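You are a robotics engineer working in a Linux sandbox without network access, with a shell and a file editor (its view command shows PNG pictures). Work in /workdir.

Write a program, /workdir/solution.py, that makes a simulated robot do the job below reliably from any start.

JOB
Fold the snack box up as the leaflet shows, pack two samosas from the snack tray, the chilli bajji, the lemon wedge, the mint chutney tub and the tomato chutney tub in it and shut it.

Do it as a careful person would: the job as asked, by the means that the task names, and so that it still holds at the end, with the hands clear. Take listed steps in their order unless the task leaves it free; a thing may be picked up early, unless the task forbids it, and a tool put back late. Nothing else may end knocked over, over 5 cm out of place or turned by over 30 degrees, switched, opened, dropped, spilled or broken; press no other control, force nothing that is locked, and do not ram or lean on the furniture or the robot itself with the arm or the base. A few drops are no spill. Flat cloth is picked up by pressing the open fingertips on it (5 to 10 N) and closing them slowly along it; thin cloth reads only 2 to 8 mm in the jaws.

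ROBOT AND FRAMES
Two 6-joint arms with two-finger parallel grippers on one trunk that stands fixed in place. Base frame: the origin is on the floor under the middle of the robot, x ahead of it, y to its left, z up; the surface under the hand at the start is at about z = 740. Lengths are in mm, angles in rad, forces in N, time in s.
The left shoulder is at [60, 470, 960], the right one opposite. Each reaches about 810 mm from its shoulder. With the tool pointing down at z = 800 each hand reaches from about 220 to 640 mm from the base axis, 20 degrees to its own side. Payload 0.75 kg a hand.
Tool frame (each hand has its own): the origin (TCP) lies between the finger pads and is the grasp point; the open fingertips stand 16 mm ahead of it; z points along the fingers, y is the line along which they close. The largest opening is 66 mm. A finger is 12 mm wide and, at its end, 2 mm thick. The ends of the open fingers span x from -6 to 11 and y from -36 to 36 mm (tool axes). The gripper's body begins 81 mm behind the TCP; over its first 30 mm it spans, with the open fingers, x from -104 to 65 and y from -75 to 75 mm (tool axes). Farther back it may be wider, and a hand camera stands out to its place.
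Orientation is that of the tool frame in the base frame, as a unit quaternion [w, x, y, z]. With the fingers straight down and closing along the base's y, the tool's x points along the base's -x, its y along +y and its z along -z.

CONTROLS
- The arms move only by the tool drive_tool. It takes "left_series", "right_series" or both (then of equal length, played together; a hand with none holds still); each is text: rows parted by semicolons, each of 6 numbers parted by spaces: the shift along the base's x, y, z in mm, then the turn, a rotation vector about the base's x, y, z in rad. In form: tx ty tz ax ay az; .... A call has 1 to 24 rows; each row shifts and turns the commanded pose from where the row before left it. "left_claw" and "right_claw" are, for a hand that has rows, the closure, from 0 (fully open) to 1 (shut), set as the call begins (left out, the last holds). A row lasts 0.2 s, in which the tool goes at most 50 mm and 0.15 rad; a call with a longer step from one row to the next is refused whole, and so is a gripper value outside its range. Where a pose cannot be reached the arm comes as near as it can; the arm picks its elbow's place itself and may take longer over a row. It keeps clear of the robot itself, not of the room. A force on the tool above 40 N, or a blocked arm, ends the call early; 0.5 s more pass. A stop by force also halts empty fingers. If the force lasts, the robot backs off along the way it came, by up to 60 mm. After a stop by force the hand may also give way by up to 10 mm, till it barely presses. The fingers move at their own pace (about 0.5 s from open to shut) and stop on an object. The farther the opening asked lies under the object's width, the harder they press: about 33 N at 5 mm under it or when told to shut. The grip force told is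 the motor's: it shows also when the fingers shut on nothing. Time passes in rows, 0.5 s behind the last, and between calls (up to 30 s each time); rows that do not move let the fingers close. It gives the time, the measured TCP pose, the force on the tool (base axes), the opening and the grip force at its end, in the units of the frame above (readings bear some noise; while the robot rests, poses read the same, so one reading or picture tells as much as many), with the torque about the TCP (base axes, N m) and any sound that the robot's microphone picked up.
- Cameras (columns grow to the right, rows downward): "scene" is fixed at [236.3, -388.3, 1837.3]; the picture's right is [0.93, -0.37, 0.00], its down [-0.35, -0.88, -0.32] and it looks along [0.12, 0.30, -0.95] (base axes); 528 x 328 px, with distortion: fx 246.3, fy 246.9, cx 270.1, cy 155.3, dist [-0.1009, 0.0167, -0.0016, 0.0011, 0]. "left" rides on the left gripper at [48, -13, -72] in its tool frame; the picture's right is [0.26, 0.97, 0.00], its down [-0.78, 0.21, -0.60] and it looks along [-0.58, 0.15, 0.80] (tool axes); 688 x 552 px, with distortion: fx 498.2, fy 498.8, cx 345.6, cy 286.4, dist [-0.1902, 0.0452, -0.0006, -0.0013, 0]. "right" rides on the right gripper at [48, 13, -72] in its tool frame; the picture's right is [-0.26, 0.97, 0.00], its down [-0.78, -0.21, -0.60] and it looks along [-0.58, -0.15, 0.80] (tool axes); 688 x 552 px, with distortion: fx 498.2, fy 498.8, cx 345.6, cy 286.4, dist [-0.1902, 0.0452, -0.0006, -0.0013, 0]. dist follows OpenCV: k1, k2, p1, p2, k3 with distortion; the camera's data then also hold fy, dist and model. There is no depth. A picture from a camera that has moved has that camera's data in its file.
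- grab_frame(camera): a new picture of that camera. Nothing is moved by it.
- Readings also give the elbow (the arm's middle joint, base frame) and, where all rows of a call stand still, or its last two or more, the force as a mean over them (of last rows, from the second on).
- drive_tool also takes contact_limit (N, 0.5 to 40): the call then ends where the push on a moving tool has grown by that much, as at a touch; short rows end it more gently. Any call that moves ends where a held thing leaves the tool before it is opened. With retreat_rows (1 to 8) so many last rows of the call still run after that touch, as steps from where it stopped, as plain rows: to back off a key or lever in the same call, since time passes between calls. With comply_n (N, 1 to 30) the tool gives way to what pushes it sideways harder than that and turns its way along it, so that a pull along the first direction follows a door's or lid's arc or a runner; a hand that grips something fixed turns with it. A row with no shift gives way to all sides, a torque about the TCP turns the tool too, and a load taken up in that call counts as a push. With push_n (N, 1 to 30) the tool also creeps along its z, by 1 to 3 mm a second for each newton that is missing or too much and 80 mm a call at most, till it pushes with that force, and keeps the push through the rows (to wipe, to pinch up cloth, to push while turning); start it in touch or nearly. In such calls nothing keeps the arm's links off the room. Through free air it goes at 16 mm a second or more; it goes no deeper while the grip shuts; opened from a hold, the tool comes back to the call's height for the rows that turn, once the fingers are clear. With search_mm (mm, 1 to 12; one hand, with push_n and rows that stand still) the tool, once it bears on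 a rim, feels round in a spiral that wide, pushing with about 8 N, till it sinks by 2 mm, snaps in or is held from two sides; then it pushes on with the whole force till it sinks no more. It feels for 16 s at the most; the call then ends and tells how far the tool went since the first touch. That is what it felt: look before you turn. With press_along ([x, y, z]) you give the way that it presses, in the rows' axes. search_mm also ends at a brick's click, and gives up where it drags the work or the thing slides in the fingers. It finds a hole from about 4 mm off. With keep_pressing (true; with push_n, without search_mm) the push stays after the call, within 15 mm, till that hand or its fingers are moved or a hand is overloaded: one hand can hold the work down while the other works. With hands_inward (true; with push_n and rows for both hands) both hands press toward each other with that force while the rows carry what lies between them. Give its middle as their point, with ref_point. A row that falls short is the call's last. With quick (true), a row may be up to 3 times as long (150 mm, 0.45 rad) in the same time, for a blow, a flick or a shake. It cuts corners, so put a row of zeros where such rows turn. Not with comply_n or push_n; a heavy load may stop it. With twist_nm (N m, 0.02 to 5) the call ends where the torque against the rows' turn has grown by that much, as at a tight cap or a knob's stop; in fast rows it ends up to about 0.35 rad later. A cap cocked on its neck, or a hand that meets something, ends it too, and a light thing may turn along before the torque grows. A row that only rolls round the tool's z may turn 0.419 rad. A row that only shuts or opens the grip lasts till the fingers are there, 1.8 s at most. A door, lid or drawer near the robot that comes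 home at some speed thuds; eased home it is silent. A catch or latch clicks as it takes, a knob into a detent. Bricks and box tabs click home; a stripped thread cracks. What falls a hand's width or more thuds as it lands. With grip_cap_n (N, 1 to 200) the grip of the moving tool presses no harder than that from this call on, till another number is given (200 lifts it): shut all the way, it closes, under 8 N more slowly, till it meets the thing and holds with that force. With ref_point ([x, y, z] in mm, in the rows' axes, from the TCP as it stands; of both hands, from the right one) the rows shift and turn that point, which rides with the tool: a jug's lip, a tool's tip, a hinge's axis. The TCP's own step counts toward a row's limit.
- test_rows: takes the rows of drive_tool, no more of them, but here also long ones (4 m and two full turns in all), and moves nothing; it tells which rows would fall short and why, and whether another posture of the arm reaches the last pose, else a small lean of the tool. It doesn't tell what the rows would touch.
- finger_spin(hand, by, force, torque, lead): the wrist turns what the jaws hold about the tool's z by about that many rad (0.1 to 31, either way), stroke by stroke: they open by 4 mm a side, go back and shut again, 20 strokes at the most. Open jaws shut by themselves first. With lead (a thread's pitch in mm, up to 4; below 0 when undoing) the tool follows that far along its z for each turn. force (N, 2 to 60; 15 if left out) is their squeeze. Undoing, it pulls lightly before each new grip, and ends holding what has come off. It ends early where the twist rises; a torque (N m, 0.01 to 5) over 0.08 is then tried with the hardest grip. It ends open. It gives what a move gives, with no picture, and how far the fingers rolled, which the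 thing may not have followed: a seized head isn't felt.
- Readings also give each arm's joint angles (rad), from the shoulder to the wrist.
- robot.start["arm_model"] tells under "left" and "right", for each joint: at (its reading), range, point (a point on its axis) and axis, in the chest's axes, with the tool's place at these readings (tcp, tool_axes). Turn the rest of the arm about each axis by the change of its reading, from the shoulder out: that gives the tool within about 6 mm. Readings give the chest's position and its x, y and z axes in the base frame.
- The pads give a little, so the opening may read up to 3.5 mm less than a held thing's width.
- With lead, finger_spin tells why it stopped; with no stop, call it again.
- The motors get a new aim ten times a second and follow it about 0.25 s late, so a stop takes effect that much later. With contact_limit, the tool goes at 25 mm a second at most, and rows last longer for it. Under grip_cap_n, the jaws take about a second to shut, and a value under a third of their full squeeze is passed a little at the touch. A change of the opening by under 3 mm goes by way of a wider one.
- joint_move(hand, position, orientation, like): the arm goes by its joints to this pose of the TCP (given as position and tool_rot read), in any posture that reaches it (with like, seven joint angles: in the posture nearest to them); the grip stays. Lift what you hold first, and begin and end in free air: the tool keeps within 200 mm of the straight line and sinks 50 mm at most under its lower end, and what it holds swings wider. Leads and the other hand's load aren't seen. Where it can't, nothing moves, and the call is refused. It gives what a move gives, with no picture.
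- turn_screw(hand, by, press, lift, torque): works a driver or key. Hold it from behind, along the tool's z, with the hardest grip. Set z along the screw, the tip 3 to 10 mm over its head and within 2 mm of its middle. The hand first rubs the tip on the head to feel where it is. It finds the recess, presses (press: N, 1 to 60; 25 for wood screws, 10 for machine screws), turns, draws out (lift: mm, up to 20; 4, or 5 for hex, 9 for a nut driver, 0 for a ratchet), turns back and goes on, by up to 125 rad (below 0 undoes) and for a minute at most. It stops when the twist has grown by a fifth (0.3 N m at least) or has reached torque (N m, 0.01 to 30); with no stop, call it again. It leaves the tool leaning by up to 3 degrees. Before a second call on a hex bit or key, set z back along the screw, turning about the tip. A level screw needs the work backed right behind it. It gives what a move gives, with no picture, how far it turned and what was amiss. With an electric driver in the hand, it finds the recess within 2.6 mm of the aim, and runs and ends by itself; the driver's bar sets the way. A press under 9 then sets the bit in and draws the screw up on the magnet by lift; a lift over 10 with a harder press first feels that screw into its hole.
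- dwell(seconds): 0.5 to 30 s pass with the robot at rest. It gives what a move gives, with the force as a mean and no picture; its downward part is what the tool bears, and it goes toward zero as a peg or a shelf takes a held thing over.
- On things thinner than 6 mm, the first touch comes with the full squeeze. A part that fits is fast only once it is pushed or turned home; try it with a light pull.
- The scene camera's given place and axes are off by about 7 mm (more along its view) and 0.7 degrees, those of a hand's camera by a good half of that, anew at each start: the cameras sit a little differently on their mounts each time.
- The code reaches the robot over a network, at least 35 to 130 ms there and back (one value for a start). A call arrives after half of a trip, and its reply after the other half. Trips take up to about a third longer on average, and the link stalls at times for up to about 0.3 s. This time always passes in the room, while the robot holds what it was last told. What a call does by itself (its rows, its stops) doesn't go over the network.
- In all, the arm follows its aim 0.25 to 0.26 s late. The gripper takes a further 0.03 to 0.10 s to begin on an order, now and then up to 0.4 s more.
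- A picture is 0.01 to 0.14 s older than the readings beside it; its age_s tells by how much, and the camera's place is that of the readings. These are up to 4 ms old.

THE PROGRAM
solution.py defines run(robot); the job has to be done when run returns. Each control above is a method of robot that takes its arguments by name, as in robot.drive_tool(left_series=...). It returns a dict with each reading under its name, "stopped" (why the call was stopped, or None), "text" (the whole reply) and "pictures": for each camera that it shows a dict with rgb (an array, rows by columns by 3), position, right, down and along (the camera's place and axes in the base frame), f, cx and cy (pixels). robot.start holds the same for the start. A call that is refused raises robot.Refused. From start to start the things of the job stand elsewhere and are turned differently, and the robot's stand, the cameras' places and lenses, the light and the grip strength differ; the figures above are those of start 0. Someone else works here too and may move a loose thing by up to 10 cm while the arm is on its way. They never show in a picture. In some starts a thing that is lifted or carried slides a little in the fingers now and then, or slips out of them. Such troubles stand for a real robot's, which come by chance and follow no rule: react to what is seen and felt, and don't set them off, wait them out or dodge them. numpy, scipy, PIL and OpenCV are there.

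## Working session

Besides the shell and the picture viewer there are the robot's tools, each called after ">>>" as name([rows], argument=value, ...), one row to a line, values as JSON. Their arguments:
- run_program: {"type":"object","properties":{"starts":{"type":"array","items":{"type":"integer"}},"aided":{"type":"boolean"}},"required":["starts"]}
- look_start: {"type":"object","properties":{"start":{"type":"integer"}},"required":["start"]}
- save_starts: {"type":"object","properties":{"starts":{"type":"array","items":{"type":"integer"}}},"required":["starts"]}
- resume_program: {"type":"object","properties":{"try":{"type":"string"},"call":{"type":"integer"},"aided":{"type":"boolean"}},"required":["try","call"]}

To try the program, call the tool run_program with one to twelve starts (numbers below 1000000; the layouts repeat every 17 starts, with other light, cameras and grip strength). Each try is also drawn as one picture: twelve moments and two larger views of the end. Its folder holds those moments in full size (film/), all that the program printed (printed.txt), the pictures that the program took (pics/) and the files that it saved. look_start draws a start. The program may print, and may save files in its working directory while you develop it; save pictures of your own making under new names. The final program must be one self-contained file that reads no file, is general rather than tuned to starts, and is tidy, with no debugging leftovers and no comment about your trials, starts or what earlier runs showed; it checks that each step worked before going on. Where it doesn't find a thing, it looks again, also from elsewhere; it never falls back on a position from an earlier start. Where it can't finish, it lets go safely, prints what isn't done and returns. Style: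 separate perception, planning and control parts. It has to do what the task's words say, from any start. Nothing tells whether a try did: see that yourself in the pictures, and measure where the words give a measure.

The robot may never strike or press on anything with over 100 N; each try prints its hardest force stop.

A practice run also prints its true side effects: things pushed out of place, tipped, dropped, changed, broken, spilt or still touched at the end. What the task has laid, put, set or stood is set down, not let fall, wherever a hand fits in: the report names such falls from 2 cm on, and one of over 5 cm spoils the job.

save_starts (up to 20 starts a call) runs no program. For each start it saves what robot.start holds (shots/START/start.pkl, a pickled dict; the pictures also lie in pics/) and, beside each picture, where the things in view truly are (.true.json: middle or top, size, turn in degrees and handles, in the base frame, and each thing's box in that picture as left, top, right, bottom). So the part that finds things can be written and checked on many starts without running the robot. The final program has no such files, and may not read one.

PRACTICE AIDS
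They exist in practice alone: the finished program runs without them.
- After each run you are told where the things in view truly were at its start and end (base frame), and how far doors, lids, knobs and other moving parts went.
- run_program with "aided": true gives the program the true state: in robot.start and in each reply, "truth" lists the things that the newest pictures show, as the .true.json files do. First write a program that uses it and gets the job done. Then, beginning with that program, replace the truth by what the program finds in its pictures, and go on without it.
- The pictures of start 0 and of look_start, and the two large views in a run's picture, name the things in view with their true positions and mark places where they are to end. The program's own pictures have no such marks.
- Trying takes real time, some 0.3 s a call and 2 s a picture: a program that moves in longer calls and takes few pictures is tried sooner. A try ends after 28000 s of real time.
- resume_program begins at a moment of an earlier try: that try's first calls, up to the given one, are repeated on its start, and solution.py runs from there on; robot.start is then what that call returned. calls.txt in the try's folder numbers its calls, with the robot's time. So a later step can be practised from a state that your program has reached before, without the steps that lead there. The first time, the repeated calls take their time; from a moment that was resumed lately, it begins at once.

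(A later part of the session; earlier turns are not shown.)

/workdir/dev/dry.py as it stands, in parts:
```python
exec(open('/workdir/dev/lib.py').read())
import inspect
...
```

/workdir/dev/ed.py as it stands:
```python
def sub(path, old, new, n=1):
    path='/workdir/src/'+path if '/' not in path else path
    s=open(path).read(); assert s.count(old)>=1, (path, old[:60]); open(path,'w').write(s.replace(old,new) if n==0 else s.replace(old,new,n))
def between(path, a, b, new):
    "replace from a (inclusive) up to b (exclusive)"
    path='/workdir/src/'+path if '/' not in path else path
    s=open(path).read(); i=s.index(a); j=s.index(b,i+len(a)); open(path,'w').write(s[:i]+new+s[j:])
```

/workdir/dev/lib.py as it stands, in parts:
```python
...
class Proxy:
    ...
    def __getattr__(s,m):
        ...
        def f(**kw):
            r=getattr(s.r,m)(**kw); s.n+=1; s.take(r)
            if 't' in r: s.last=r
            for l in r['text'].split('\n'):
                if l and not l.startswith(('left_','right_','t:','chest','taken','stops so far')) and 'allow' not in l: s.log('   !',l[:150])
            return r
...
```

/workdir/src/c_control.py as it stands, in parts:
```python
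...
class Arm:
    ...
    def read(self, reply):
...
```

```bash
cd /workdir; for d in $(ls -d runs/* | tail -3); do echo $d; grep -E "TROUBLE|GAVE|CRASH|END|!|Error" $d/dbg.txt | cut -c1-170; done
```

```text
runs/052_start0
[83]    ! right hand out of reach, approached as far as the arm can: row 3 (row 3: the arm would meet the other arm; short by 4.0 mm and 0.017 rad)
[83] TROUBLE an arm was held up (out of reach)
[84]    ! left hand out of reach, approached as far as the arm can: row 1 (row 1: the arm would meet the other arm; short by 22.0 mm and 0.035 rad)
[278]    ! stops so far: 1, the hardest at 51 N
[278]    ! stopped in row 8 (left hand): the force on the tool passed its limit at 51 N (the readings are from after the stop); the commanded pose is now the mea
[278] TROUBLE an arm was held up (stopped in row 8 (left hand): the force on the tool passed its limit at 51 N (the readings are from after the stop); the commanded pose 
[279]    ! stops so far: 1, the hardest at 51 N
[280]    ! stops so far: 1, the hardest at 51 N
[281]    ! stops so far: 1, the hardest at 51 N
[282]    ! stops so far: 1, the hardest at 51 N
[283]    ! stops so far: 1, the hardest at 51 N
[284]    ! stops so far: 1, the hardest at 51 N
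[285]    ! stops so far: 1, the hardest at 51 N
[286]    ! stops so far: 1, the hardest at 51 N
[287]    ! stops so far: 1, the hardest at 51 N
[289]    ! stops so far: 1, the hardest at 51 N
[291]    ! stops so far: 1, the hardest at 51 N
[292]    ! stops so far: 1, the hardest at 51 N
[294]    ! stops so far: 1, the hardest at 51 N
[295]    ! stops so far: 1, the hardest at 51 N
[296]    ! stops so far: 1, the hardest at 51 N
[297]    ! stops so far: 1, the hardest at 51 N
[298]    ! stops so far: 1, the hardest at 51 N
[300]    ! stops so far: 1, the hardest at 51 N
[301]    ! stops so far: 2, the hardest at 51 N
[301]    ! stopped in row 8 (left hand): the force on the tool passed its limit at 41 N (the readings are from after the stop); the commanded pose is now the mea
[301] TROUBLE an arm was held up (stopped in row 8 (left hand): the force on the tool passed its limit at 41 N (the readings are from after the stop); the commanded pose 
[302]    ! stops so far: 2, the hardest at 51 N
[303]    ! stops so far: 2, the hardest at 51 N
[304]    ! stops so far: 2, the hardest at 51 N
[305]    ! stops so far: 2, the hardest at 51 N
[306]    ! stops so far: 2, the hardest at 51 N
[307]    ! stops so far: 2, the hardest at 51 N
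[308]    ! stops so far: 2, the hardest at 51 N
[309]    ! stops so far: 2, the hardest at 51 N
[310]    ! stops so far: 2, the hardest at 51 N
[312]    ! stops so far: 2, the hardest at 51 N
[314]    ! stops so far: 2, the hardest at 51 N
[315]    ! stops so far: 2, the hardest at 51 N
[317]    ! stops so far: 2, the hardest at 51 N
[318]    ! stops so far: 2, the hardest at 51 N
[319]    ! stops so far: 2, the hardest at 51 N
[320]    ! stops so far: 2, the hardest at 51 N
[321]    ! stops so far: 2, the hardest at 51 N
[323]    ! stops so far: 2, the hardest at 51 N
[324]    ! stops so far: 3, the hardest at 51 N
[324]    ! stopped in row 8 (left hand): the force on the tool passed its limit at 46 N (the readings are from after the stop); the commanded pose is now the mea
[324] TROUBLE an arm was held up (stopped in row 8 (left hand): the force on the tool passed its limit at 46 N (the readings are from after the stop); the commanded pose 
[325]    ! stops so far: 3, the hardest at 51 N
[326]    ! stops so far: 3, the hardest at 51 N
[327]    ! stops so far: 3, the hardest at 51 N
[328]    ! stops so far: 3, the hardest at 51 N
[329]    ! stops so far: 3, the hardest at 51 N
[330]    ! stops so far: 3, the hardest at 51 N
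[331]    ! stops so far: 3, the hardest at 51 N
[332]    ! stops so far: 3, the hardest at 51 N
[333]    ! stops so far: 3, the hardest at 51 N
[335]    ! stops so far: 3, the hardest at 51 N
[337]    ! stops so far: 3, the hardest at 51 N
[338]    ! stops so far: 3, the hardest at 51 N
[340]    ! stops so far: 3, the hardest at 51 N
[341]    ! stops so far: 3, the hardest at 51 N
[342]    ! stops so far: 3, the hardest at 51 N
[343]    ! stops so far: 3, the hardest at 51 N
[344]    ! stops so far: 3, the hardest at 51 N
[346]    ! stops so far: 3, the hardest at 51 N
[347]    ! stops so far: 3, the hardest at 51 N
[348]    ! stops so far: 3, the hardest at 51 N
[349]    ! stops so far: 3, the hardest at 51 N
[350]    ! stops so far: 3, the hardest at 51 N
[351]    ! stops so far: 3, the hardest at 51 N
[352]    ! stops so far: 3, the hardest at 51 N
[353]    ! stops so far: 3, the hardest at 51 N
[354]    ! stops so far: 3, the hardest at 51 N
[355]    ! stops so far: 3, the hardest at 51 N
[356]    ! stops so far: 3, the hardest at 51 N
[357]    ! stops so far: 3, the hardest at 51 N
[358]    ! stops so far: 3, the hardest at 51 N
[359]    ! stops so far: 3, the hardest at 51 N
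[360]    ! stops so far: 3, the hardest at 51 N
[361]    ! stops so far: 3, the hardest at 51 N
[362]    ! stops so far: 3, the hardest at 51 N
[363]    ! stops so far: 3, the hardest at 51 N
[364]    ! stops so far: 3, the hardest at 51 N
[365]    ! stops so far: 3, the hardest at 51 N
[366]    ! stops so far: 3, the hardest at 51 N
[367]    ! stops so far: 3, the hardest at 51 N
[368]    ! stops so far: 3, the hardest at 51 N
[369]    ! stops so far: 3, the hardest at 51 N
[370]    ! stops so far: 3, the hardest at 51 N
[371]    ! stops so far: 3, the hardest at 51 N
[372]    ! stops so far: 3, the hardest at 51 N
[373]    ! stops so far: 3, the hardest at 51 N
[374]    ! stops so far: 3, the hardest at 51 N
[375]    ! stops so far: 3, the hardest at 51 N
[376]    ! stops so far: 3, the hardest at 51 N
[377]    ! stops so far: 3, the hardest at 51 N
[378]    ! stops so far: 3, the hardest at 51 N
[379]    ! stops so far: 3, the hardest at 51 N
[380]    ! stops so far: 3, the hardest at 51 N
[381]    ! stops so far: 3, the hardest at 51 N
[382]    ! stops so far: 3, the hardest at 51 N
[383]    ! stops so far: 3, the hardest at 51 N
[384]    ! stops so far: 3, the hardest at 51 N
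[385]    ! stops so far: 3, the hardest at 51 N
[386]    ! stops so far: 3, the hardest at 51 N
[387]    ! stops so far: 3, the hardest at 51 N
[388]    ! stops so far: 3, the hardest at 51 N
[389]    ! stops so far: 3, the hardest at 51 N
[390]    ! stops so far: 3, the hardest at 51 N
[391]    ! stops so far: 3, the hardest at 51 N
[392]    ! stops so far: 3, the hardest at 51 N
[393]    ! stops so far: 3, the hardest at 51 N
[394]    ! stops so far: 3, the hardest at 51 N
[395]    ! stops so far: 3, the hardest at 51 N
[396]    ! stops so far: 3, the hardest at 51 N
[396] TROUBLE the tabs have not clicked home
[396] GAVE UP the tabs have not clicked home
runs/052_start2
[192]    ! stops so far: 1, the hardest at 40 N
[192]    ! stopped in row 8 (left hand): the force on the tool passed its limit at 40 N (the readings are from after the stop); the commanded pose is now the mea
[192] TROUBLE an arm was held up (stopped in row 8 (left hand): the force on the tool passed its limit at 40 N (the readings are from after the stop); the commanded pose 
[193]    ! stops so far: 1, the hardest at 40 N
[194]    ! stops so far: 1, the hardest at 40 N
[195]    ! stops so far: 1, the hardest at 40 N
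[196]    ! stops so far: 1, the hardest at 40 N
[197]    ! stops so far: 1, the hardest at 40 N
[198]    ! stops so far: 1, the hardest at 40 N
[199]    ! stops so far: 1, the hardest at 40 N
[200]    ! stops so far: 1, the hardest at 40 N
[201]    ! stops so far: 1, the hardest at 40 N
[203]    ! stops so far: 1, the hardest at 40 N
[205]    ! stops so far: 1, the hardest at 40 N
[206]    ! stops so far: 1, the hardest at 40 N
[208]    ! stops so far: 1, the hardest at 40 N
[209]    ! stops so far: 1, the hardest at 40 N
[210]    ! stops so far: 1, the hardest at 40 N
[211]    ! stops so far: 1, the hardest at 40 N
[213]    ! stops so far: 1, the hardest at 40 N
[214]    ! stops so far: 1, the hardest at 40 N
[215]    ! stops so far: 1, the hardest at 40 N
[216]    ! stops so far: 1, the hardest at 40 N
[217]    ! stops so far: 1, the hardest at 40 N
[218]    ! stops so far: 1, the hardest at 40 N
[219]    ! stops so far: 1, the hardest at 40 N
[220]    ! stops so far: 1, the hardest at 40 N
[221]    ! stops so far: 1, the hardest at 40 N
[222]    ! stops so far: 1, the hardest at 40 N
[223]    ! stops so far: 1, the hardest at 40 N
[224]    ! stops so far: 1, the hardest at 40 N
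[225]    ! stops so far: 1, the hardest at 40 N
[226]    ! stops so far: 1, the hardest at 40 N
[227]    ! stops so far: 1, the hardest at 40 N
[228]    ! stops so far: 1, the hardest at 40 N
[229]    ! stops so far: 1, the hardest at 40 N
[230]    ! stops so far: 1, the hardest at 40 N
[231]    ! stops so far: 2, the hardest at 40 N
[231]    ! stopped in row 11 (left hand): the arm was blocked (hand on something outside); the commanded pose is now the measured one
[231] TROUBLE an arm was held up (stopped in row 11 (left hand): the arm was blocked (hand on something outside); the commanded pose is now the measured one)
[232]    ! stops so far: 2, the hardest at 40 N
[233]    ! stops so far: 2, the hardest at 40 N
[234]    ! stops so far: 2, the hardest at 40 N
[235]    ! stops so far: 2, the hardest at 40 N
[236]    ! stops so far: 2, the hardest at 40 N
[237]    ! stops so far: 2, the hardest at 40 N
[238]    ! stops so far: 2, the hardest at 40 N
[239]    ! stops so far: 2, the hardest at 40 N
[240]    ! stops so far: 2, the hardest at 40 N
[242]    ! stops so far: 2, the hardest at 40 N
[244]    ! stops so far: 2, the hardest at 40 N
[245]    ! stops so far: 2, the hardest at 40 N
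[247]    ! stops so far: 2, the hardest at 40 N
[248]    ! stops so far: 2, the hardest at 40 N
[249]    ! stops so far: 2, the hardest at 40 N
[250]    ! stops so far: 2, the hardest at 40 N
[252]    ! stops so far: 2, the hardest at 40 N
[253]    ! stops so far: 2, the hardest at 40 N
[254]    ! stops so far: 2, the hardest at 40 N
[255]    ! stops so far: 2, the hardest at 40 N
[256]    ! stops so far: 2, the hardest at 40 N
[257]    ! stops so far: 2, the hardest at 40 N
[258]    ! stops so far: 2, the hardest at 40 N
[259]    ! stops so far: 2, the hardest at 40 N
[260]    ! stops so far: 2, the hardest at 40 N
[261]    ! stops so far: 2, the hardest at 40 N
[262]    ! stops so far: 2, the hardest at 40 N
[263]    ! stops so far: 2, the hardest at 40 N
[264]    ! stops so far: 2, the hardest at 40 N
[265]    ! stops so far: 2, the hardest at 40 N
[266]    ! stops so far: 2, the hardest at 40 N
[267]    ! stops so far: 2, the hardest at 40 N
[268]    ! stops so far: 2, the hardest at 40 N
[269]    ! stops so far: 2, the hardest at 40 N
[270]    ! stops so far: 2, the hardest at 40 N
[271]    ! stops so far: 2, the hardest at 40 N
[272]    ! stops so far: 2, the hardest at 40 N
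[273]    ! stops so far: 2, the hardest at 40 N
[274]    ! stops so far: 2, the hardest at 40 N
[275]    ! stops so far: 2, the hardest at 40 N
[276]    ! stops so far: 2, the hardest at 40 N
[277]    ! stops so far: 2, the hardest at 40 N
[278]    ! stops so far: 2, the hardest at 40 N
[279]    ! stops so far: 2, the hardest at 40 N
[280]    ! stops so far: 2, the hardest at 40 N
[281]    ! stops so far: 2, the hardest at 40 N
[282]    ! stops so far: 2, the hardest at 40 N
[283]    ! stops so far: 2, the hardest at 40 N
[284]    ! stops so far: 2, the hardest at 40 N
[285]    ! stops so far: 2, the hardest at 40 N
[286]    ! stops so far: 2, the hardest at 40 N
[287]    ! stops so far: 2, the hardest at 40 N
[288]    ! stops so far: 2, the hardest at 40 N
[289]    ! stops so far: 2, the hardest at 40 N
[290]    ! stops so far: 2, the hardest at 40 N
[291]    ! stops so far: 2, the hardest at 40 N
[292]    ! stops so far: 2, the hardest at 40 N
[293]    ! stops so far: 2, the hardest at 40 N
[294]    ! stops so far: 2, the hardest at 40 N
[295]    ! stops so far: 2, the hardest at 40 N
[296]    ! stops so far: 2, the hardest at 40 N
[297]    ! stops so far: 2, the hardest at 40 N
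[298]    ! stops so far: 2, the hardest at 40 N
[299]    ! stops so far: 2, the hardest at 40 N
[300]    ! stops so far: 2, the hardest at 40 N
[301]    ! stops so far: 2, the hardest at 40 N
[302]    ! stops so far: 2, the hardest at 40 N
[302] TROUBLE the tabs have not clicked home
[304]    ! stops so far: 2, the hardest at 40 N
[306]    ! stops so far: 2, the hardest at 40 N
[307]    ! stops so far: 2, the hardest at 40 N
[309]    ! stops so far: 2, the hardest at 40 N
[310]    ! stops so far: 2, the hardest at 40 N
[311]    ! stops so far: 2, the hardest at 40 N
[312]    ! stops so far: 2, the hardest at 40 N
[314]    ! stops so far: 2, the hardest at 40 N
[315]    ! stops so far: 2, the hardest at 40 N
[316]    ! stops so far: 2, the hardest at 40 N
[317]    ! stops so far: 2, the hardest at 40 N
[318]    ! stops so far: 2, the hardest at 40 N
[319]    ! stops so far: 2, the hardest at 40 N
[320]    ! stops so far: 2, the hardest at 40 N
[321]    ! stops so far: 2, the hardest at 40 N
[322]    ! stops so far: 2, the hardest at 40 N
[323]    ! stops so far: 2, the hardest at 40 N
[324]    ! stops so far: 2, the hardest at 40 N
[325]    ! stops so far: 2, the hardest at 40 N
[326]    ! stops so far: 2, the hardest at 40 N
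[327]    ! stops so far: 2, the hardest at 40 N
[328]    ! stops so far: 2, the hardest at 40 N
[329]    ! stops so far: 2, the hardest at 40 N
[330]    ! stops so far: 2, the hardest at 40 N
[331]    ! stops so far: 2, the hardest at 40 N
[332]    ! stops so far: 2, the hardest at 40 N
[333]    ! stops so far: 2, the hardest at 40 N
[334]    ! stops so far: 2, the hardest at 40 N
[335]    ! stops so far: 2, the hardest at 40 N
[336]    ! stops so far: 2, the hardest at 40 N
[337]    ! stops so far: 2, the hardest at 40 N
[338]    ! stops so far: 2, the hardest at 40 N
[339]    ! stops so far: 2, the hardest at 40 N
[340]    ! stops so far: 2, the hardest at 40 N
[341]    ! stops so far: 2, the hardest at 40 N
[342]    ! stops so far: 2, the hardest at 40 N
[343]    ! stops so far: 2, the hardest at 40 N
[344]    ! stops so far: 2, the hardest at 40 N
[345]    ! stops so far: 2, the hardest at 40 N
[346]    ! stops so far: 2, the hardest at 40 N
[347]    ! stops so far: 2, the hardest at 40 N
[348]    ! stops so far: 2, the hardest at 40 N
[349]    ! stops so far: 2, the hardest at 40 N
[350]    ! stops so far: 2, the hardest at 40 N
[351]    ! stops so far: 2, the hardest at 40 N
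[352]    ! stops so far: 2, the hardest at 40 N
[353]    ! stops so far: 2, the hardest at 40 N
[354]    ! stops so far: 2, the hardest at 40 N
[355]    ! stops so far: 2, the hardest at 40 N
[356]    ! stops so far: 2, the hardest at 40 N
[357]    ! stops so far: 2, the hardest at 40 N
[358]    ! stops so far: 2, the hardest at 40 N
[359]    ! stops so far: 2, the hardest at 40 N
[360]    ! stops so far: 2, the hardest at 40 N
[361]    ! stops so far: 2, the hardest at 40 N
[362]    ! stops so far: 2, the hardest at 40 N
[363]    ! stops so far: 2, the hardest at 40 N
[364]    ! stops so far: 2, the hardest at 40 N
[364] TROUBLE the tabs have not clicked home
[364] GAVE UP the tabs have not clicked home
runs/052_start7
[215]    ! stops so far: 1, the hardest at 45 N
[215]    ! stopped in row 2 (left hand): the force on the tool passed its limit at 45 N (the readings are from after the stop); the commanded pose is now the mea
[215] TROUBLE an arm was held up (stopped in row 2 (left hand): the force on the tool passed its limit at 45 N (the readings are from after the stop); the commanded pose 
[216]    ! stops so far: 1, the hardest at 45 N
[217]    ! stops so far: 1, the hardest at 45 N
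[218]    ! stops so far: 1, the hardest at 45 N
[219]    ! stops so far: 1, the hardest at 45 N
[220]    ! stops so far: 1, the hardest at 45 N
[221]    ! stops so far: 1, the hardest at 45 N
[222]    ! stops so far: 1, the hardest at 45 N
[223]    ! stops so far: 1, the hardest at 45 N
[225]    ! stops so far: 1, the hardest at 45 N
[227]    ! stops so far: 1, the hardest at 45 N
[228]    ! stops so far: 1, the hardest at 45 N
[230]    ! stops so far: 1, the hardest at 45 N
[231]    ! stops so far: 1, the hardest at 45 N
[232]    ! stops so far: 1, the hardest at 45 N
[233]    ! stops so far: 1, the hardest at 45 N
[235]    ! stops so far: 1, the hardest at 45 N
[236]    ! stops so far: 1, the hardest at 45 N
[237]    ! stops so far: 1, the hardest at 45 N
[238]    ! stops so far: 1, the hardest at 45 N
[239]    ! stops so far: 1, the hardest at 45 N
[240]    ! stops so far: 1, the hardest at 45 N
[241]    ! stops so far: 1, the hardest at 45 N
[242]    ! stops so far: 1, the hardest at 45 N
[243]    ! stops so far: 1, the hardest at 45 N
[244]    ! stops so far: 1, the hardest at 45 N
[245]    ! stops so far: 1, the hardest at 45 N
[246]    ! stops so far: 1, the hardest at 45 N
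[247]    ! stops so far: 1, the hardest at 45 N
[248]    ! stops so far: 1, the hardest at 45 N
[249]    ! stops so far: 1, the hardest at 45 N
[250]    ! stops so far: 1, the hardest at 45 N
[252]    ! stops so far: 1, the hardest at 45 N
[253]    ! stops so far: 1, the hardest at 45 N
[254]    ! stops so far: 1, the hardest at 45 N
[255]    ! stops so far: 1, the hardest at 45 N
[256]    ! stops so far: 1, the hardest at 45 N
[257]    ! stops so far: 1, the hardest at 45 N
[258]    ! stops so far: 1, the hardest at 45 N
[259]    ! stops so far: 1, the hardest at 45 N
[260]    ! stops so far: 1, the hardest at 45 N
[261]    ! stops so far: 1, the hardest at 45 N
[262]    ! stops so far: 1, the hardest at 45 N
[263]    ! stops so far: 1, the hardest at 45 N
[264]    ! stops so far: 1, the hardest at 45 N
[265]    ! stops so far: 1, the hardest at 45 N
[266]    ! stops so far: 1, the hardest at 45 N
[267]    ! stops so far: 1, the hardest at 45 N
[269]    ! stops so far: 1, the hardest at 45 N
[270]    ! stops so far: 1, the hardest at 45 N
[271]    ! stops so far: 1, the hardest at 45 N
[272]    ! stops so far: 1, the hardest at 45 N
[273]    ! stops so far: 1, the hardest at 45 N
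[274]    ! stops so far: 1, the hardest at 45 N
[275]    ! stops so far: 1, the hardest at 45 N
[276]    ! stops so far: 1, the hardest at 45 N
[277]    ! stops so far: 1, the hardest at 45 N
[278]    ! stops so far: 1, the hardest at 45 N
[279]    ! stops so far: 1, the hardest at 45 N
[280]    ! stops so far: 1, the hardest at 45 N
[281]    ! stops so far: 1, the hardest at 45 N
[282]    ! stops so far: 1, the hardest at 45 N
[283]    ! stops so far: 1, the hardest at 45 N
[284]    ! stops so far: 1, the hardest at 45 N
[286]    ! stops so far: 1, the hardest at 45 N
[287]    ! stops so far: 1, the hardest at 45 N
[288]    ! stops so far: 1, the hardest at 45 N
[289]    ! stops so far: 1, the hardest at 45 N
[290]    ! stops so far: 1, the hardest at 45 N
[291]    ! stops so far: 1, the hardest at 45 N
[292]    ! stops so far: 1, the hardest at 45 N
[293]    ! stops so far: 1, the hardest at 45 N
[294]    ! stops so far: 1, the hardest at 45 N
[295]    ! stops so far: 1, the hardest at 45 N
[296]    ! stops so far: 1, the hardest at 45 N
[297]    ! stops so far: 1, the hardest at 45 N
[298]    ! stops so far: 1, the hardest at 45 N
[299]    ! stops so far: 1, the hardest at 45 N
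[300]    ! stops so far: 1, the hardest at 45 N
[301]    ! stops so far: 1, the hardest at 45 N
[303]    ! stops so far: 1, the hardest at 45 N
[304]    ! stops so far: 1, the hardest at 45 N
[305]    ! stops so far: 1, the hardest at 45 N
[306]    ! stops so far: 1, the hardest at 45 N
[306] TROUBLE the inner stands at only 27 degrees
[308]    ! stops so far: 1, the hardest at 45 N
[310]    ! stops so far: 1, the hardest at 45 N
[311]    ! stops so far: 1, the hardest at 45 N
[313]    ! stops so far: 1, the hardest at 45 N
[314]    ! stops so far: 1, the hardest at 45 N
[315]    ! stops so far: 1, the hardest at 45 N
[316]    ! stops so far: 1, the hardest at 45 N
[318]    ! stops so far: 1, the hardest at 45 N
[319]    ! stops so far: 1, the hardest at 45 N
[320]    ! stops so far: 1, the hardest at 45 N
[321]    ! stops so far: 1, the hardest at 45 N
[322]    ! stops so far: 1, the hardest at 45 N
[323]    ! stops so far: 1, the hardest at 45 N
[324]    ! stops so far: 1, the hardest at 45 N
[325]    ! stops so far: 1, the hardest at 45 N
[326]    ! stops so far: 1, the hardest at 45 N
[327]    ! stops so far: 1, the hardest at 45 N
[328]    ! stops so far: 1, the hardest at 45 N
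[329]    ! stops so far: 1, the hardest at 45 N
[330]    ! stops so far: 1, the hardest at 45 N
[331]    ! stops so far: 1, the hardest at 45 N
[332]    ! stops so far: 1, the hardest at 45 N
[333]    ! stops so far: 1, the hardest at 45 N
[335]    ! stops so far: 1, the hardest at 45 N
[336]    ! stops so far: 1, the hardest at 45 N
[337]    ! stops so far: 1, the hardest at 45 N
[338]    ! stops so far: 1, the hardest at 45 N
[339]    ! stops so far: 1, the hardest at 45 N
[340]    ! stops so far: 1, the hardest at 45 N
[341]    ! stops so far: 1, the hardest at 45 N
[342]    ! stops so far: 1, the hardest at 45 N
[343]    ! stops so far: 1, the hardest at 45 N
[344]    ! stops so far: 1, the hardest at 45 N
[345]    ! stops so far: 1, the hardest at 45 N
[346]    ! stops so far: 1, the hardest at 45 N
[347]    ! stops so far: 1, the hardest at 45 N
[348]    ! stops so far: 1, the hardest at 45 N
[349]    ! stops so far: 1, the hardest at 45 N
[350]    ! stops so far: 1, the hardest at 45 N
[352]    ! stops so far: 1, the hardest at 45 N
[353]    ! stops so far: 1, the hardest at 45 N
[354]    ! stops so far: 1, the hardest at 45 N
[355]    ! stops so far: 1, the hardest at 45 N
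[356]    ! stops so far: 1, the hardest at 45 N
[357]    ! stops so far: 1, the hardest at 45 N
[358]    ! stops so far: 1, the hardest at 45 N
[359]    ! stops so far: 1, the hardest at 45 N
[360]    ! stops so far: 1, the hardest at 45 N
[361]    ! stops so far: 1, the hardest at 45 N
[362]    ! stops so far: 1, the hardest at 45 N
[363]    ! stops so far: 1, the hardest at 45 N
[364]    ! stops so far: 1, the hardest at 45 N
[365]    ! stops so far: 1, the hardest at 45 N
[366]    ! stops so far: 1, the hardest at 45 N
[367]    ! stops so far: 1, the hardest at 45 N
[369]    ! stops so far: 1, the hardest at 45 N
[370]    ! stops so far: 1, the hardest at 45 N
[371]    ! stops so far: 1, the hardest at 45 N
[372]    ! stops so far: 1, the hardest at 45 N
[373]    ! stops so far: 1, the hardest at 45 N
[374]    ! stops so far: 1, the hardest at 45 N
[375]    ! stops so far: 1, the hardest at 45 N
[376]    ! stops so far: 1, the hardest at 45 N
[377]    ! stops so far: 1, the hardest at 45 N
[378]    ! stops so far: 1, the hardest at 45 N
[379]    ! stops so far: 1, the hardest at 45 N
[380]    ! stops so far: 1, the hardest at 45 N
[381]    ! stops so far: 1, the hardest at 45 N
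[382]    ! stops so far: 1, the hardest at 45 N
[383]    ! stops so far: 1, the hardest at 45 N
[384]    ! stops so far: 1, the hardest at 45 N
[386]    ! stops so far: 1, the hardest at 45 N
[387]    ! stops so far: 1, the hardest at 45 N
[388]    ! stops so far: 1, the hardest at 45 N
[389]    ! stops so far: 1, the hardest at 45 N
[389] TROUBLE the inner stands at only 29 degrees
[391]    ! stops so far: 1, the hardest at 45 N
[393]    ! stops so far: 1, the hardest at 45 N
[394]    ! stops so far: 1, the hardest at 45 N
[396]    ! stops so far: 1, the hardest at 45 N
[397]    ! stops so far: 1, the hardest at 45 N
[398]    ! stops so far: 1, the hardest at 45 N
[399]    ! stops so far: 1, the hardest at 45 N
[401]    ! stops so far: 1, the hardest at 45 N
[402]    ! stops so far: 1, the hardest at 45 N
[403]    ! stops so far: 1, the hardest at 45 N
[404]    ! stops so far: 1, the hardest at 45 N
[405]    ! stops so far: 1, the hardest at 45 N
[406]    ! stops so far: 1, the hardest at 45 N
[407]    ! stops so far: 1, the hardest at 45 N
[408]    ! stops so far: 1, the hardest at 45 N
[409]    ! stops so far: 1, the hardest at 45 N
[410]    ! stops so far: 1, the hardest at 45 N
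[411]    ! stops so far: 1, the hardest at 45 N
[412]    ! stops so far: 1, the hardest at 45 N
[413]    ! stops so far: 1, the hardest at 45 N
[414]    ! stops so far: 1, the hardest at 45 N
[415]    ! stops so far: 1, the hardest at 45 N
[416]    ! stops so far: 1, the hardest at 45 N
[418]    ! stops so far: 1, the hardest at 45 N
[419]    ! stops so far: 1, the hardest at 45 N
[420]    ! stops so far: 1, the hardest at 45 N
[421]    ! stops so far: 1, the hardest at 45 N
[422]    ! stops so far: 1, the hardest at 45 N
[423]    ! stops so far: 1, the hardest at 45 N
[424]    ! stops so far: 1, the hardest at 45 N
[425]    ! stops so far: 1, the hardest at 45 N
[426]    ! stops so far: 1, the hardest at 45 N
[427]    ! stops so far: 1, the hardest at 45 N
[428]    ! stops so far: 1, the hardest at 45 N
[429]    ! stops so far: 1, the hardest at 45 N
[430]    ! stops so far: 1, the hardest at 45 N
[431]    ! stops so far: 1, the hardest at 45 N
[432]    ! stops so far: 1, the hardest at 45 N
[433]    ! stops so far: 1, the hardest at 45 N
[435]    ! stops so far: 1, the hardest at 45 N
[436]    ! stops so far: 1, the hardest at 45 N
[437]    ! stops so far: 1, the hardest at 45 N
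[438]    ! stops so far: 1, the hardest at 45 N
[439]    ! stops so far: 1, the hardest at 45 N
[440]    ! stops so far: 1, the hardest at 45 N
[441]    ! stops so far: 1, the hardest at 45 N
[442]    ! stops so far: 1, the hardest at 45 N
[443]    ! stops so far: 1, the hardest at 45 N
[444]    ! stops so far: 1, the hardest at 45 N
[445]    ! stops so far: 1, the hardest at 45 N
[446]    ! stops so far: 1, the hardest at 45 N
[447]    ! stops so far: 1, the hardest at 45 N
[448]    ! stops so far: 1, the hardest at 45 N
[449]    ! stops so far: 1, the hardest at 45 N
[450]    ! stops so far: 1, the hardest at 45 N
[452]    ! stops so far: 1, the hardest at 45 N
[453]    ! stops so far: 1, the hardest at 45 N
[454]    ! stops so far: 1, the hardest at 45 N
[455]    ! stops so far: 1, the hardest at 45 N
[456]    ! stops so far: 1, the hardest at 45 N
[457]    ! stops so far: 1, the hardest at 45 N
[458]    ! stops so far: 1, the hardest at 45 N
[459]    ! stops so far: 1, the hardest at 45 N
[460]    ! stops so far: 1, the hardest at 45 N
[461]    ! stops so far: 1, the hardest at 45 N
[462]    ! stops so far: 1, the hardest at 45 N
[463]    ! stops so far: 1, the hardest at 45 N
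[464]    ! stops so far: 1, the hardest at 45 N
[465]    ! stops so far: 1, the hardest at 45 N
[466]    ! stops so far: 1, the hardest at 45 N
[467]    ! stops so far: 1, the hardest at 45 N
[469]    ! stops so far: 1, the hardest at 45 N
[470]    ! stops so far: 1, the hardest at 45 N
[471]    ! stops so far: 1, the hardest at 45 N
[472]    ! stops so far: 1, the hardest at 45 N
[472] TROUBLE the inner stands at only 29 degrees
[472] GAVE UP the inner stands at only 29 degrees
```

```bash
cd /workdir; python - <<'EOF'
exec(open('/workdir/dev/ed.py').read())
sub('/workdir/dev/lib.py',"'chest','taken'))","'chest','taken','stops so far'))")
EOF
cat > dev/lg.sh <<'EOF'
#!/bin/bash
# lg.sh run_start fromCall toCall [width]
awk -v a=$2 -v b=$3 '{n=substr($1,2)+0} n>=a && n<=b' /workdir/runs/$1*/dbg.txt | grep -v -e "stops so far" -e "best look" -e " things " -e "best hold" | cut -c1-${4:-170}
EOF
chmod +x dev/lg.sh; for k in 0 2 7; do grep STEP runs/052_start$k/dbg.txt | awk '{printf "%s:%s ", $4, $1}'; echo; done; dev/lg.sh 052_start2 125 192; echo; dev/lg.sh 052_start7 183 216
```

```text
0:[0] 1:[17] 2:[25] 3:[147] 4:[166] 5:[206] 6:[244] 7:[271] 
0:[0] 1:[17] 2:[27] 3:[78] 4:[97] 5:[137] 6:[161] 7:[186] 
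0:[0] 1:[17] 2:[38] 3:[105] 4:[122] 5:[162] 6:[186] 
[125] pinch l [ 58. -80.  33.] lag [ 6.3 -5.7  1.1] ex [ 1. -1.  1.] w 2.2 sq 33
[136] look l 156/168 at 398 21 87 err -0.9 1.5 -0.3 fear-=90 | Lfear=88
[137] ==== STEP 5 fold the front wall up and over wall 458 cpu 9
[137] best make room for the work room 9 cost 0.00
[137] best get under the blank's end room 20 cost 0.00
[139] look l 126/139 at 398 21 87 err -0.7 1.4 -0.3  | 
[140] best take hold of the box room 16 cost 0.25
[142] look l 36/40 at 398 21 87 err -0.9 1.3 -0.2  | 
[146] pinch r [-67. 101.  21.] lag [-0.7 -0.1  0.2] ex [-2.  1.  2.] w 1.8 sq 33
[148] under l [162.  -1.  23.] lag [-1.7  0.7  0.3] ex [-1. -0. -2.] w 66.1 sq 0
[149] hold r [-68.  97.  21.] lag [-0.  -0.6  0.5] ex [  2.   1. -20.] w 1.8 sq 33
[151] lifted l [34. -0. 38.] lag [-6.6  0.4  0.5] ex [  1.  -2. -11.] w 65.7 sq 0
[160] look l 118/133 at 399 22 87 err 0.4 2.0 0.3 f=53 top=50 inner=2 side+=82 | inner=12 top=56 f=49 Rside=85
[161] ==== STEP 6 turn the inner wall down wall 526 cpu 11
[161] best reach the front wall room 39 cost 0.00
[163] hold r [-59.  -0.   7.] lag [-0.9  0.4 -2.7] ex [  0.   0. -22.] w 0.1 sq 26
[165] look l 83/96 at 399 23 87 err -0.2 2.0 0.3 top=56 inner=7 | 
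[167] turn l [161.  -1.  79.] lag [ 0.2  0.7 -0.7] ex [ 0.  0. -0.] w 52.1 sq 0
[168] turn l [110.   1.  74.] lag [-0.1 -0.9  1.7] ex [-1.  0.  1.] w 51.9 sq 0
[169] turn l [86.  1. 59.] lag [-2.6 -1.2  2.6] ex [-1. -0. -1.] w 51.7 sq 0
[170] turn l [84.  0. 48.] lag [-4.4 -0.   2.4] ex [ 1. -0. -5.] w 52.1 sq 0
[171] turn l [87. -0. 36.] lag [-5.5  0.1  2.4] ex [  1.  -0. -11.] w 52.1 sq 0
[172] turn l [89.  0. 24.] lag [-4.7 -0.4  2.8] ex [ 1. -1. -8.] w 46.6 sq 1
[173] turn l [87.  0. 21.] lag [-1.8 -0.3  0.6] ex [ 3.  1. -4.] w 36.9 sq 1
[174] turn l [86.  1. 21.] lag [ 1.6 -0.6 -3.4] ex [ 2. -1. -5.] w 27.7 sq 0
[175] turn l [86.  0. 21.] lag [ 6.3 -0.4 -4.7] ex [ 3. -1. -1.] w 23.1 sq 20
[176] turn l [87.  0. 23.] lag [ 6.7 -0.2 -6.9] ex [ 1. -1. -2.] w 18.4 sq 27
[177] doubled l [89. -0. 22.] lag [ 4.7  0.1 -6.4] ex [ 1. -1. -5.] w 14.6 sq 22
[182] look l 82/107 at 399 21 87 err -0.7 3.1 0.1 f=83 top=70 inner=109 lid=2 | inner=60 Lside=86 f=52
[186] ==== STEP 7 press the inner wall's tabs home wall 607 cpu 12
[186] best reach the front wall room 39 cost 0.00
[186] best press on the front wall room 40 cost 0.00
[188] hold r [-60.  -0.   6.] lag [ 0.1  0.3 -2.4] ex [ -1.  -0. -25.] w 0.1 sq 26
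[190] look l 82/106 at 400 22 87 err -0.6 3.1 0.1 wing-=2 | top=55
[192]    ! stopped in row 8 (left hand): the force on the tool passed its limit at 40 N (the readings are from after the stop); the commanded pose is now the mea
[192] TROUBLE an arm was held up (stopped in row 8 (left hand): the force on the tool passed its limit at 40 N (the readings are from after the stop); the commanded pose 

[185] look l 119/132 at 378 -44 91 err -2.2 -0.7 0.2 f=55 top=56 side+=82 | inner=12 top=56 f=49 Rside=86
[186] ==== STEP 6 turn the inner wall down wall 612 cpu 13
[186] best reach the front wall room 22 cost 0.00
[188] hold r [-60.  -0.   6.] lag [-0.   0.4 -1.7] ex [  1.  -1. -22.] w 0.3 sq 21
[190] look l 80/93 at 379 -45 91 err -2.4 -1.3 0.2  | 
[192] turn l [161.  -2.  78.] lag [-0.3  2.1  0.5] ex [0. 1. 1.] w 52.0 sq 0
[193] turn l [110.  -0.  75.] lag [-0.1  0.   1.4] ex [-0.  0.  1.] w 51.8 sq 0
[194] turn l [86.  0. 60.] lag [-3.1 -0.   2.3] ex [-1.  0. -1.] w 51.8 sq 0
[195] turn l [84. -0. 48.] lag [-4.2  0.2  2. ] ex [ 1. -0. -5.] w 52.3 sq 0
[196] turn l [87. -0. 34.] lag [-6.5  0.3  3.7] ex [ 1.  0. -9.] w 52.2 sq 0
[197] turn l [89.  0. 23.] lag [-5.2 -0.3  3.9] ex [ 2.  0. -6.] w 46.7 sq 1
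[198] turn l [87. -0. 21.] lag [-2.3  0.2  1.2] ex [ 4.  1. -3.] w 36.2 sq 1
[199] turn l [86. -0. 20.] lag [ 1.4  0.5 -2.5] ex [ 4.  0. -3.] w 28.5 sq 1
[200] turn l [86. -1. 20.] lag [ 5.5  0.5 -3.5] ex [6. 2. 3.] w 24.2 sq 14
[201] turn l [87. -0. 21.] lag [ 7.1  0.3 -5.8] ex [3. 1. 0.] w 20.8 sq 23
[202] doubled l [89. -0. 21.] lag [ 5.2  0.3 -5.2] ex [ 3.  1. -1.] w 17.8 sq 20
[207] look l 77/87 at 379 -45 91 err -2.4 -1.2 0.2 inner=32 | inner=54 f=52
[209] turn l [161.   0.  77.] lag [ 0.3 -0.4  1. ] ex [1. 1. 2.] w 51.6 sq 0
[210] turn l [108.   2.  75.] lag [ 1.8 -2.2  1.4] ex [0. 0. 1.] w 51.6 sq 0
[211] turn l [82.  1. 58.] lag [-2.3 -1.5  4. ] ex [1. 1. 1.] w 51.6 sq 0
[212] turn l [83.  1. 51.] lag [-6.  -1.1 -0.7] ex [-3. -2. -9.] w 52.3 sq 2
[213] turn l [85.  1. 46.] lag [-7.1 -0.7 -7.8] ex [ -6.  -5. -22.] w 52.6 sq 3
[214] turn l [87.  0. 45.] lag [ -5.6  -0.5 -17.9] ex [-10.  -9. -30.] w 47.8 sq 6
[215]    ! stopped in row 2 (left hand): the force on the tool passed its limit at 45 N (the readings are from after the stop); the commanded pose is now the mea
[215] TROUBLE an arm was held up (stopped in row 2 (left hand): the force on the tool passed its limit at 45 N (the readings are from after the stop); the commanded pose 
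```

```bash
cd /workdir; ls; wc -l src/*; cat dev/lib.py; cat dev/lg.sh; cat solution.py
```

```text
dev
pics
runs
shots
solution.py
src
src_v1
start0
v
   403 src/a_geometry.py
   600 src/b_perception.py
   204 src/c_control.py
   314 src/d_planning.py
   307 src/e_folding.py
   122 src/f_packing.py
   756 src/g_job.py
  2706 total
import glob,pickle,json,sys,os,time,traceback
for _f in sorted(glob.glob('/workdir/src/[a-z]_*.py')): exec(compile(open(_f).read(),_f,'exec'))
np.set_printoptions(precision=1,suppress=True,linewidth=200)
def overlay(view,sg=None,things=(),world=None):
    im=(255*(view.rgb/255.)**0.7).astype(np.uint8).copy(); e=sg and sg.edges
    if e is not None:
        for p,a,c,cl in zip(e['uv'],sg.agree,e['on_card'],e['clear']):
            if cl: cv2.circle(im,tuple(np.round(p*16).astype(int)),24 if view.camera!='scene' else 6,((0,255,255) if a else (255,0,255)) if c else ((0,200,0) if a else (255,0,0)),-1,cv2.LINE_AA,4)
    for t in things:
        uv=view.lens.pixels(apply(inverse(world.camera(view))@t.pose,t.kind.points)).astype(np.int32); cv2.polylines(im,[cv2.convexHull(uv)],True,(0,0,255),1,cv2.LINE_AA); cv2.putText(im,t.name[:3],tuple(uv.mean(0).astype(int)),0,.5,(0,0,255),1)
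    return im
def sheet(ims,cols,path='/workdir/v/a.png',scale=1):
    ims=[cv2.resize(i,None,fx=scale,fy=scale,interpolation=cv2.INTER_AREA) if scale!=1 else i for i in ims]
    H=max(i.shape[0] for i in ims);W=max(i.shape[1] for i in ims); S=np.zeros((H*-(-len(ims)//cols),W*cols,3),np.uint8)
    for k,i in enumerate(ims): S[k//cols*H:k//cols*H+i.shape[0],k%cols*W:k%cols*W+i.shape[1]]=i
    cv2.imwrite(path,S[:,:,::-1])
SHORT=lambda n:n.replace('snack box ','').replace('right ','R').replace('left ','L').replace(' wall','').replace(' ','').replace('front','f').replace('back','b').replace('lidw','w').replace('lidf','f').replace('walltop','top')
class Proxy:
    "logs calls; keeps the newest truth"
    def __init__(s,robot,n=0): s.r=robot; s.start=robot.start; s.Refused=robot.Refused; s.n=n; s.truth={}; s.f=open('dbg.txt','w'); s.last=robot.start; s.take(robot.start); s.t0=time.time()
    def take(s,r):
        t=r.get('truth'); t=t['things'] if isinstance(t,dict) else (t or []); s.fresh=[]
        for k in t:
            n=k['name']; n=n+'2' if n in s.fresh else n
            s.truth[n]=k; s.fresh.append(n)
    def __getattr__(s,m):
        if m.startswith('__'): raise AttributeError(m)
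        def f(**kw):
            r=getattr(s.r,m)(**kw); s.n+=1; s.take(r)
            if 't' in r: s.last=r
            for l in r['text'].split('\n'):
                if l and not l.startswith(('left_','right_','t:','chest','taken','stops so far')) and 'allow' not in l: s.log('   !',l[:150])
            return r
        return f
    def log(s,*a): print('[%d]'%s.n,*a,file=s.f,flush=True)
    def state(s,job):
        "truth of the creases that changed since last told"
        told=s.__dict__.setdefault('told',{}); out=[]
        for n in s.fresh:
            if 'now' in s.truth[n] and abs(s.truth[n]['now']-told.get(n,0))>1.2: told[n]=s.truth[n]['now']; out.append('%s=%.0f'%(SHORT(n),told[n]))
        b=s.truth.get('snack box')
        if b and 'snack box' in s.fresh and b.get('tilt'): out.append('tilt %s'%b['tilt'])
        return ' '.join(out)
def truebox(px):
    b=px.truth['snack box']; return on_table(*b['centre'][:2],rad(b['yaw']-90))
def save(name,im): cv2.imwrite(name+'.jpg',im[:,:,::-1],[cv2.IMWRITE_JPEG_QUALITY,80])
def setup(job,px,snaps=True):
    global trace
    said={}
    def trace(tag,o=None,*more):
        w=job.world; name='%03d'%px.n
        if tag=='look':
            sg=more[0]; save(name,overlay(o,sg)); d=''
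            if 'snack box' in px.fresh:
                if not hasattr(job,'offset') or px.n<17: job.offset=w.box()@inverse(truebox(px))
                E=inverse(job.offset@truebox(px))@w.box(); d='err %.1f %.1f %.1f'%(*E[:2,3],np.degrees(yaw_of(E)))
            ch={n:a for n,a in w.angles().items() if abs(a-said.get(n,0))>.03}; said.update(ch)
            px.log(tag,o.camera[0],'%d/%d'%(sg._count(None,True),sg.sought()),'at %.0f %.0f %.0f'%(*w.x[:2],np.degrees(w.x[2])),d,' '.join('%s=%.0f'%(SHORT(n),np.degrees(a)) for n,a in ch.items()),'|',px.state(job))
        elif tag=='things':
            save(name,overlay(o,None,more[0],w)); px.log(tag,o.camera[0],', '.join('%s %.0f %.0f m%.1f%s'%(t.name[:3],*t.place()[:2],t.misfit,'' if t.whole==1 else '/%.1f'%t.whole) for t in more[0]))
        elif isinstance(o,Arm):
            Bi=inverse(w.box()); p=apply(Bi@o.pose(),TIP); px.log(tag,o.hand[0],p.round(0),'lag',(Bi[:3,:3]@o.lag()).round(1),'ex',(Bi[:3,:3]@o.exerted()).round(0),'w',o.opening,'sq %.0f'%o.squeeze)
            if more and snaps: v=o.look(); save('%03d'%px.n,overlay(v)); px.log('snap |',px.state(job))
        else: px.log(tag,o,*more)
def jdump(name,job):
    extra={k:v for k,v in job.__dict__.items() if k not in('robot','world','rig','arms','plan','left','right')}
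    pl=job.plan; pickle.dump((job.robot.n,job.world.__dict__,{h:{k:v for k,v in a.__dict__.items() if k not in('rig','world')} for h,a in job.arms.items()},extra,(pl.leaflet,pl.tray,[(t.name,t.pose) for t in pl.things],job.rig.clicks)),open(name+'.pkl','wb'))
def jload(path,robot):
    n,wd,ad,extra,(lf,tr,th,cl)=pickle.load(open(path,'rb')); px=Proxy(robot,n); w=World.__new__(World); w.__dict__=wd; wd.setdefault('locked',set())
    rig=Rig.__new__(Rig); rig.robot=px; rig.world=w; rig.arms={}; rig.clicks=cl
    for h in ad: a=rig.arms[h]=Arm.__new__(Arm); a.__dict__=dict(ad[h],rig=rig,world=w)
    job=Job.__new__(Job); job.robot=px; job.world=w; job.rig=rig; job.arms=rig.arms; job.left,job.right=rig.arms['left'],rig.arms['right']; job.plan=pl=PackPlanner(rig)
    pl.leaflet,pl.tray,pl.things=lf,tr,[Thing(*t) for t in th]; job.__dict__.update(extra)
    return job,px
def drive(robot,resume=None,last=99,snaps=True,tries=None,halt=False):
    "resume=(run number, step index): goes on with that step"
    global TRIES
    if tries: TRIES=tries
    if resume: job,px=jload(glob.glob('/workdir/runs/%s*/s%02d.pkl'%resume)[0],robot)
    else: px=Proxy(robot); job=Job(px)
    setup(job,px,snaps); steps=job.steps()
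    try:
        for i in range(resume[1] if resume else 0,min(last+1,len(steps))):
            jdump('s%02d'%i,job); px.log('==== STEP',i,steps[i][0],'wall %.0f cpu %.0f'%(time.time()-px.t0,time.process_time()))
            if halt: steps[i][1](); job.states=[{}]; continue
            t=job.attempt(steps[i][1])
            if t is not None: px.log('GAVE UP',t); return
        jdump('s%02d'%(i+1),job); job.stand_clear(); px.log('==== END wall %.0f cpu %.0f'%(time.time()-px.t0,time.process_time()))
    except Exception: px.log('CRASH',traceback.format_exc()[-700:])
def pic(path):
    p=json.load(open(path[:-4]+'.json')); p['rgb']=cv2.imread(path)[:,:,::-1].copy(); return p
def view_of(path,opening=66):
    p=pic(path); cam=os.path.basename(path)[:-4].split('_')[1]
    if cam=='scene': return View(cam,p)
    return View(cam,p,joints_for(cam,given_camera_pose(p)@inverse(nominal_mount(cam))),opening)
def things(k):
    out={}
    for cam in ('left','right','scene'):
        t=json.load(open('/workdir/shots/%d/pics/000_%s.true.json'%(k,cam)))['things']; seen=[]
        for a in t:
            n=a['name']; n=n+'2' if n in seen else n; seen.append(n); out[n]=a
    return out
#!/bin/bash
# lg.sh run_start fromCall toCall [width]
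awk -v a=$2 -v b=$3 '{n=substr($1,2)+0} n>=a && n<=b' /workdir/runs/$1*/dbg.txt | grep -v -e "stops so far" -e "best look" -e " things " -e "best hold" | cut -c1-${4:-170}
exec(open('/workdir/dev/lib.py').read())
def run(robot): drive(robot, snaps=False)
```

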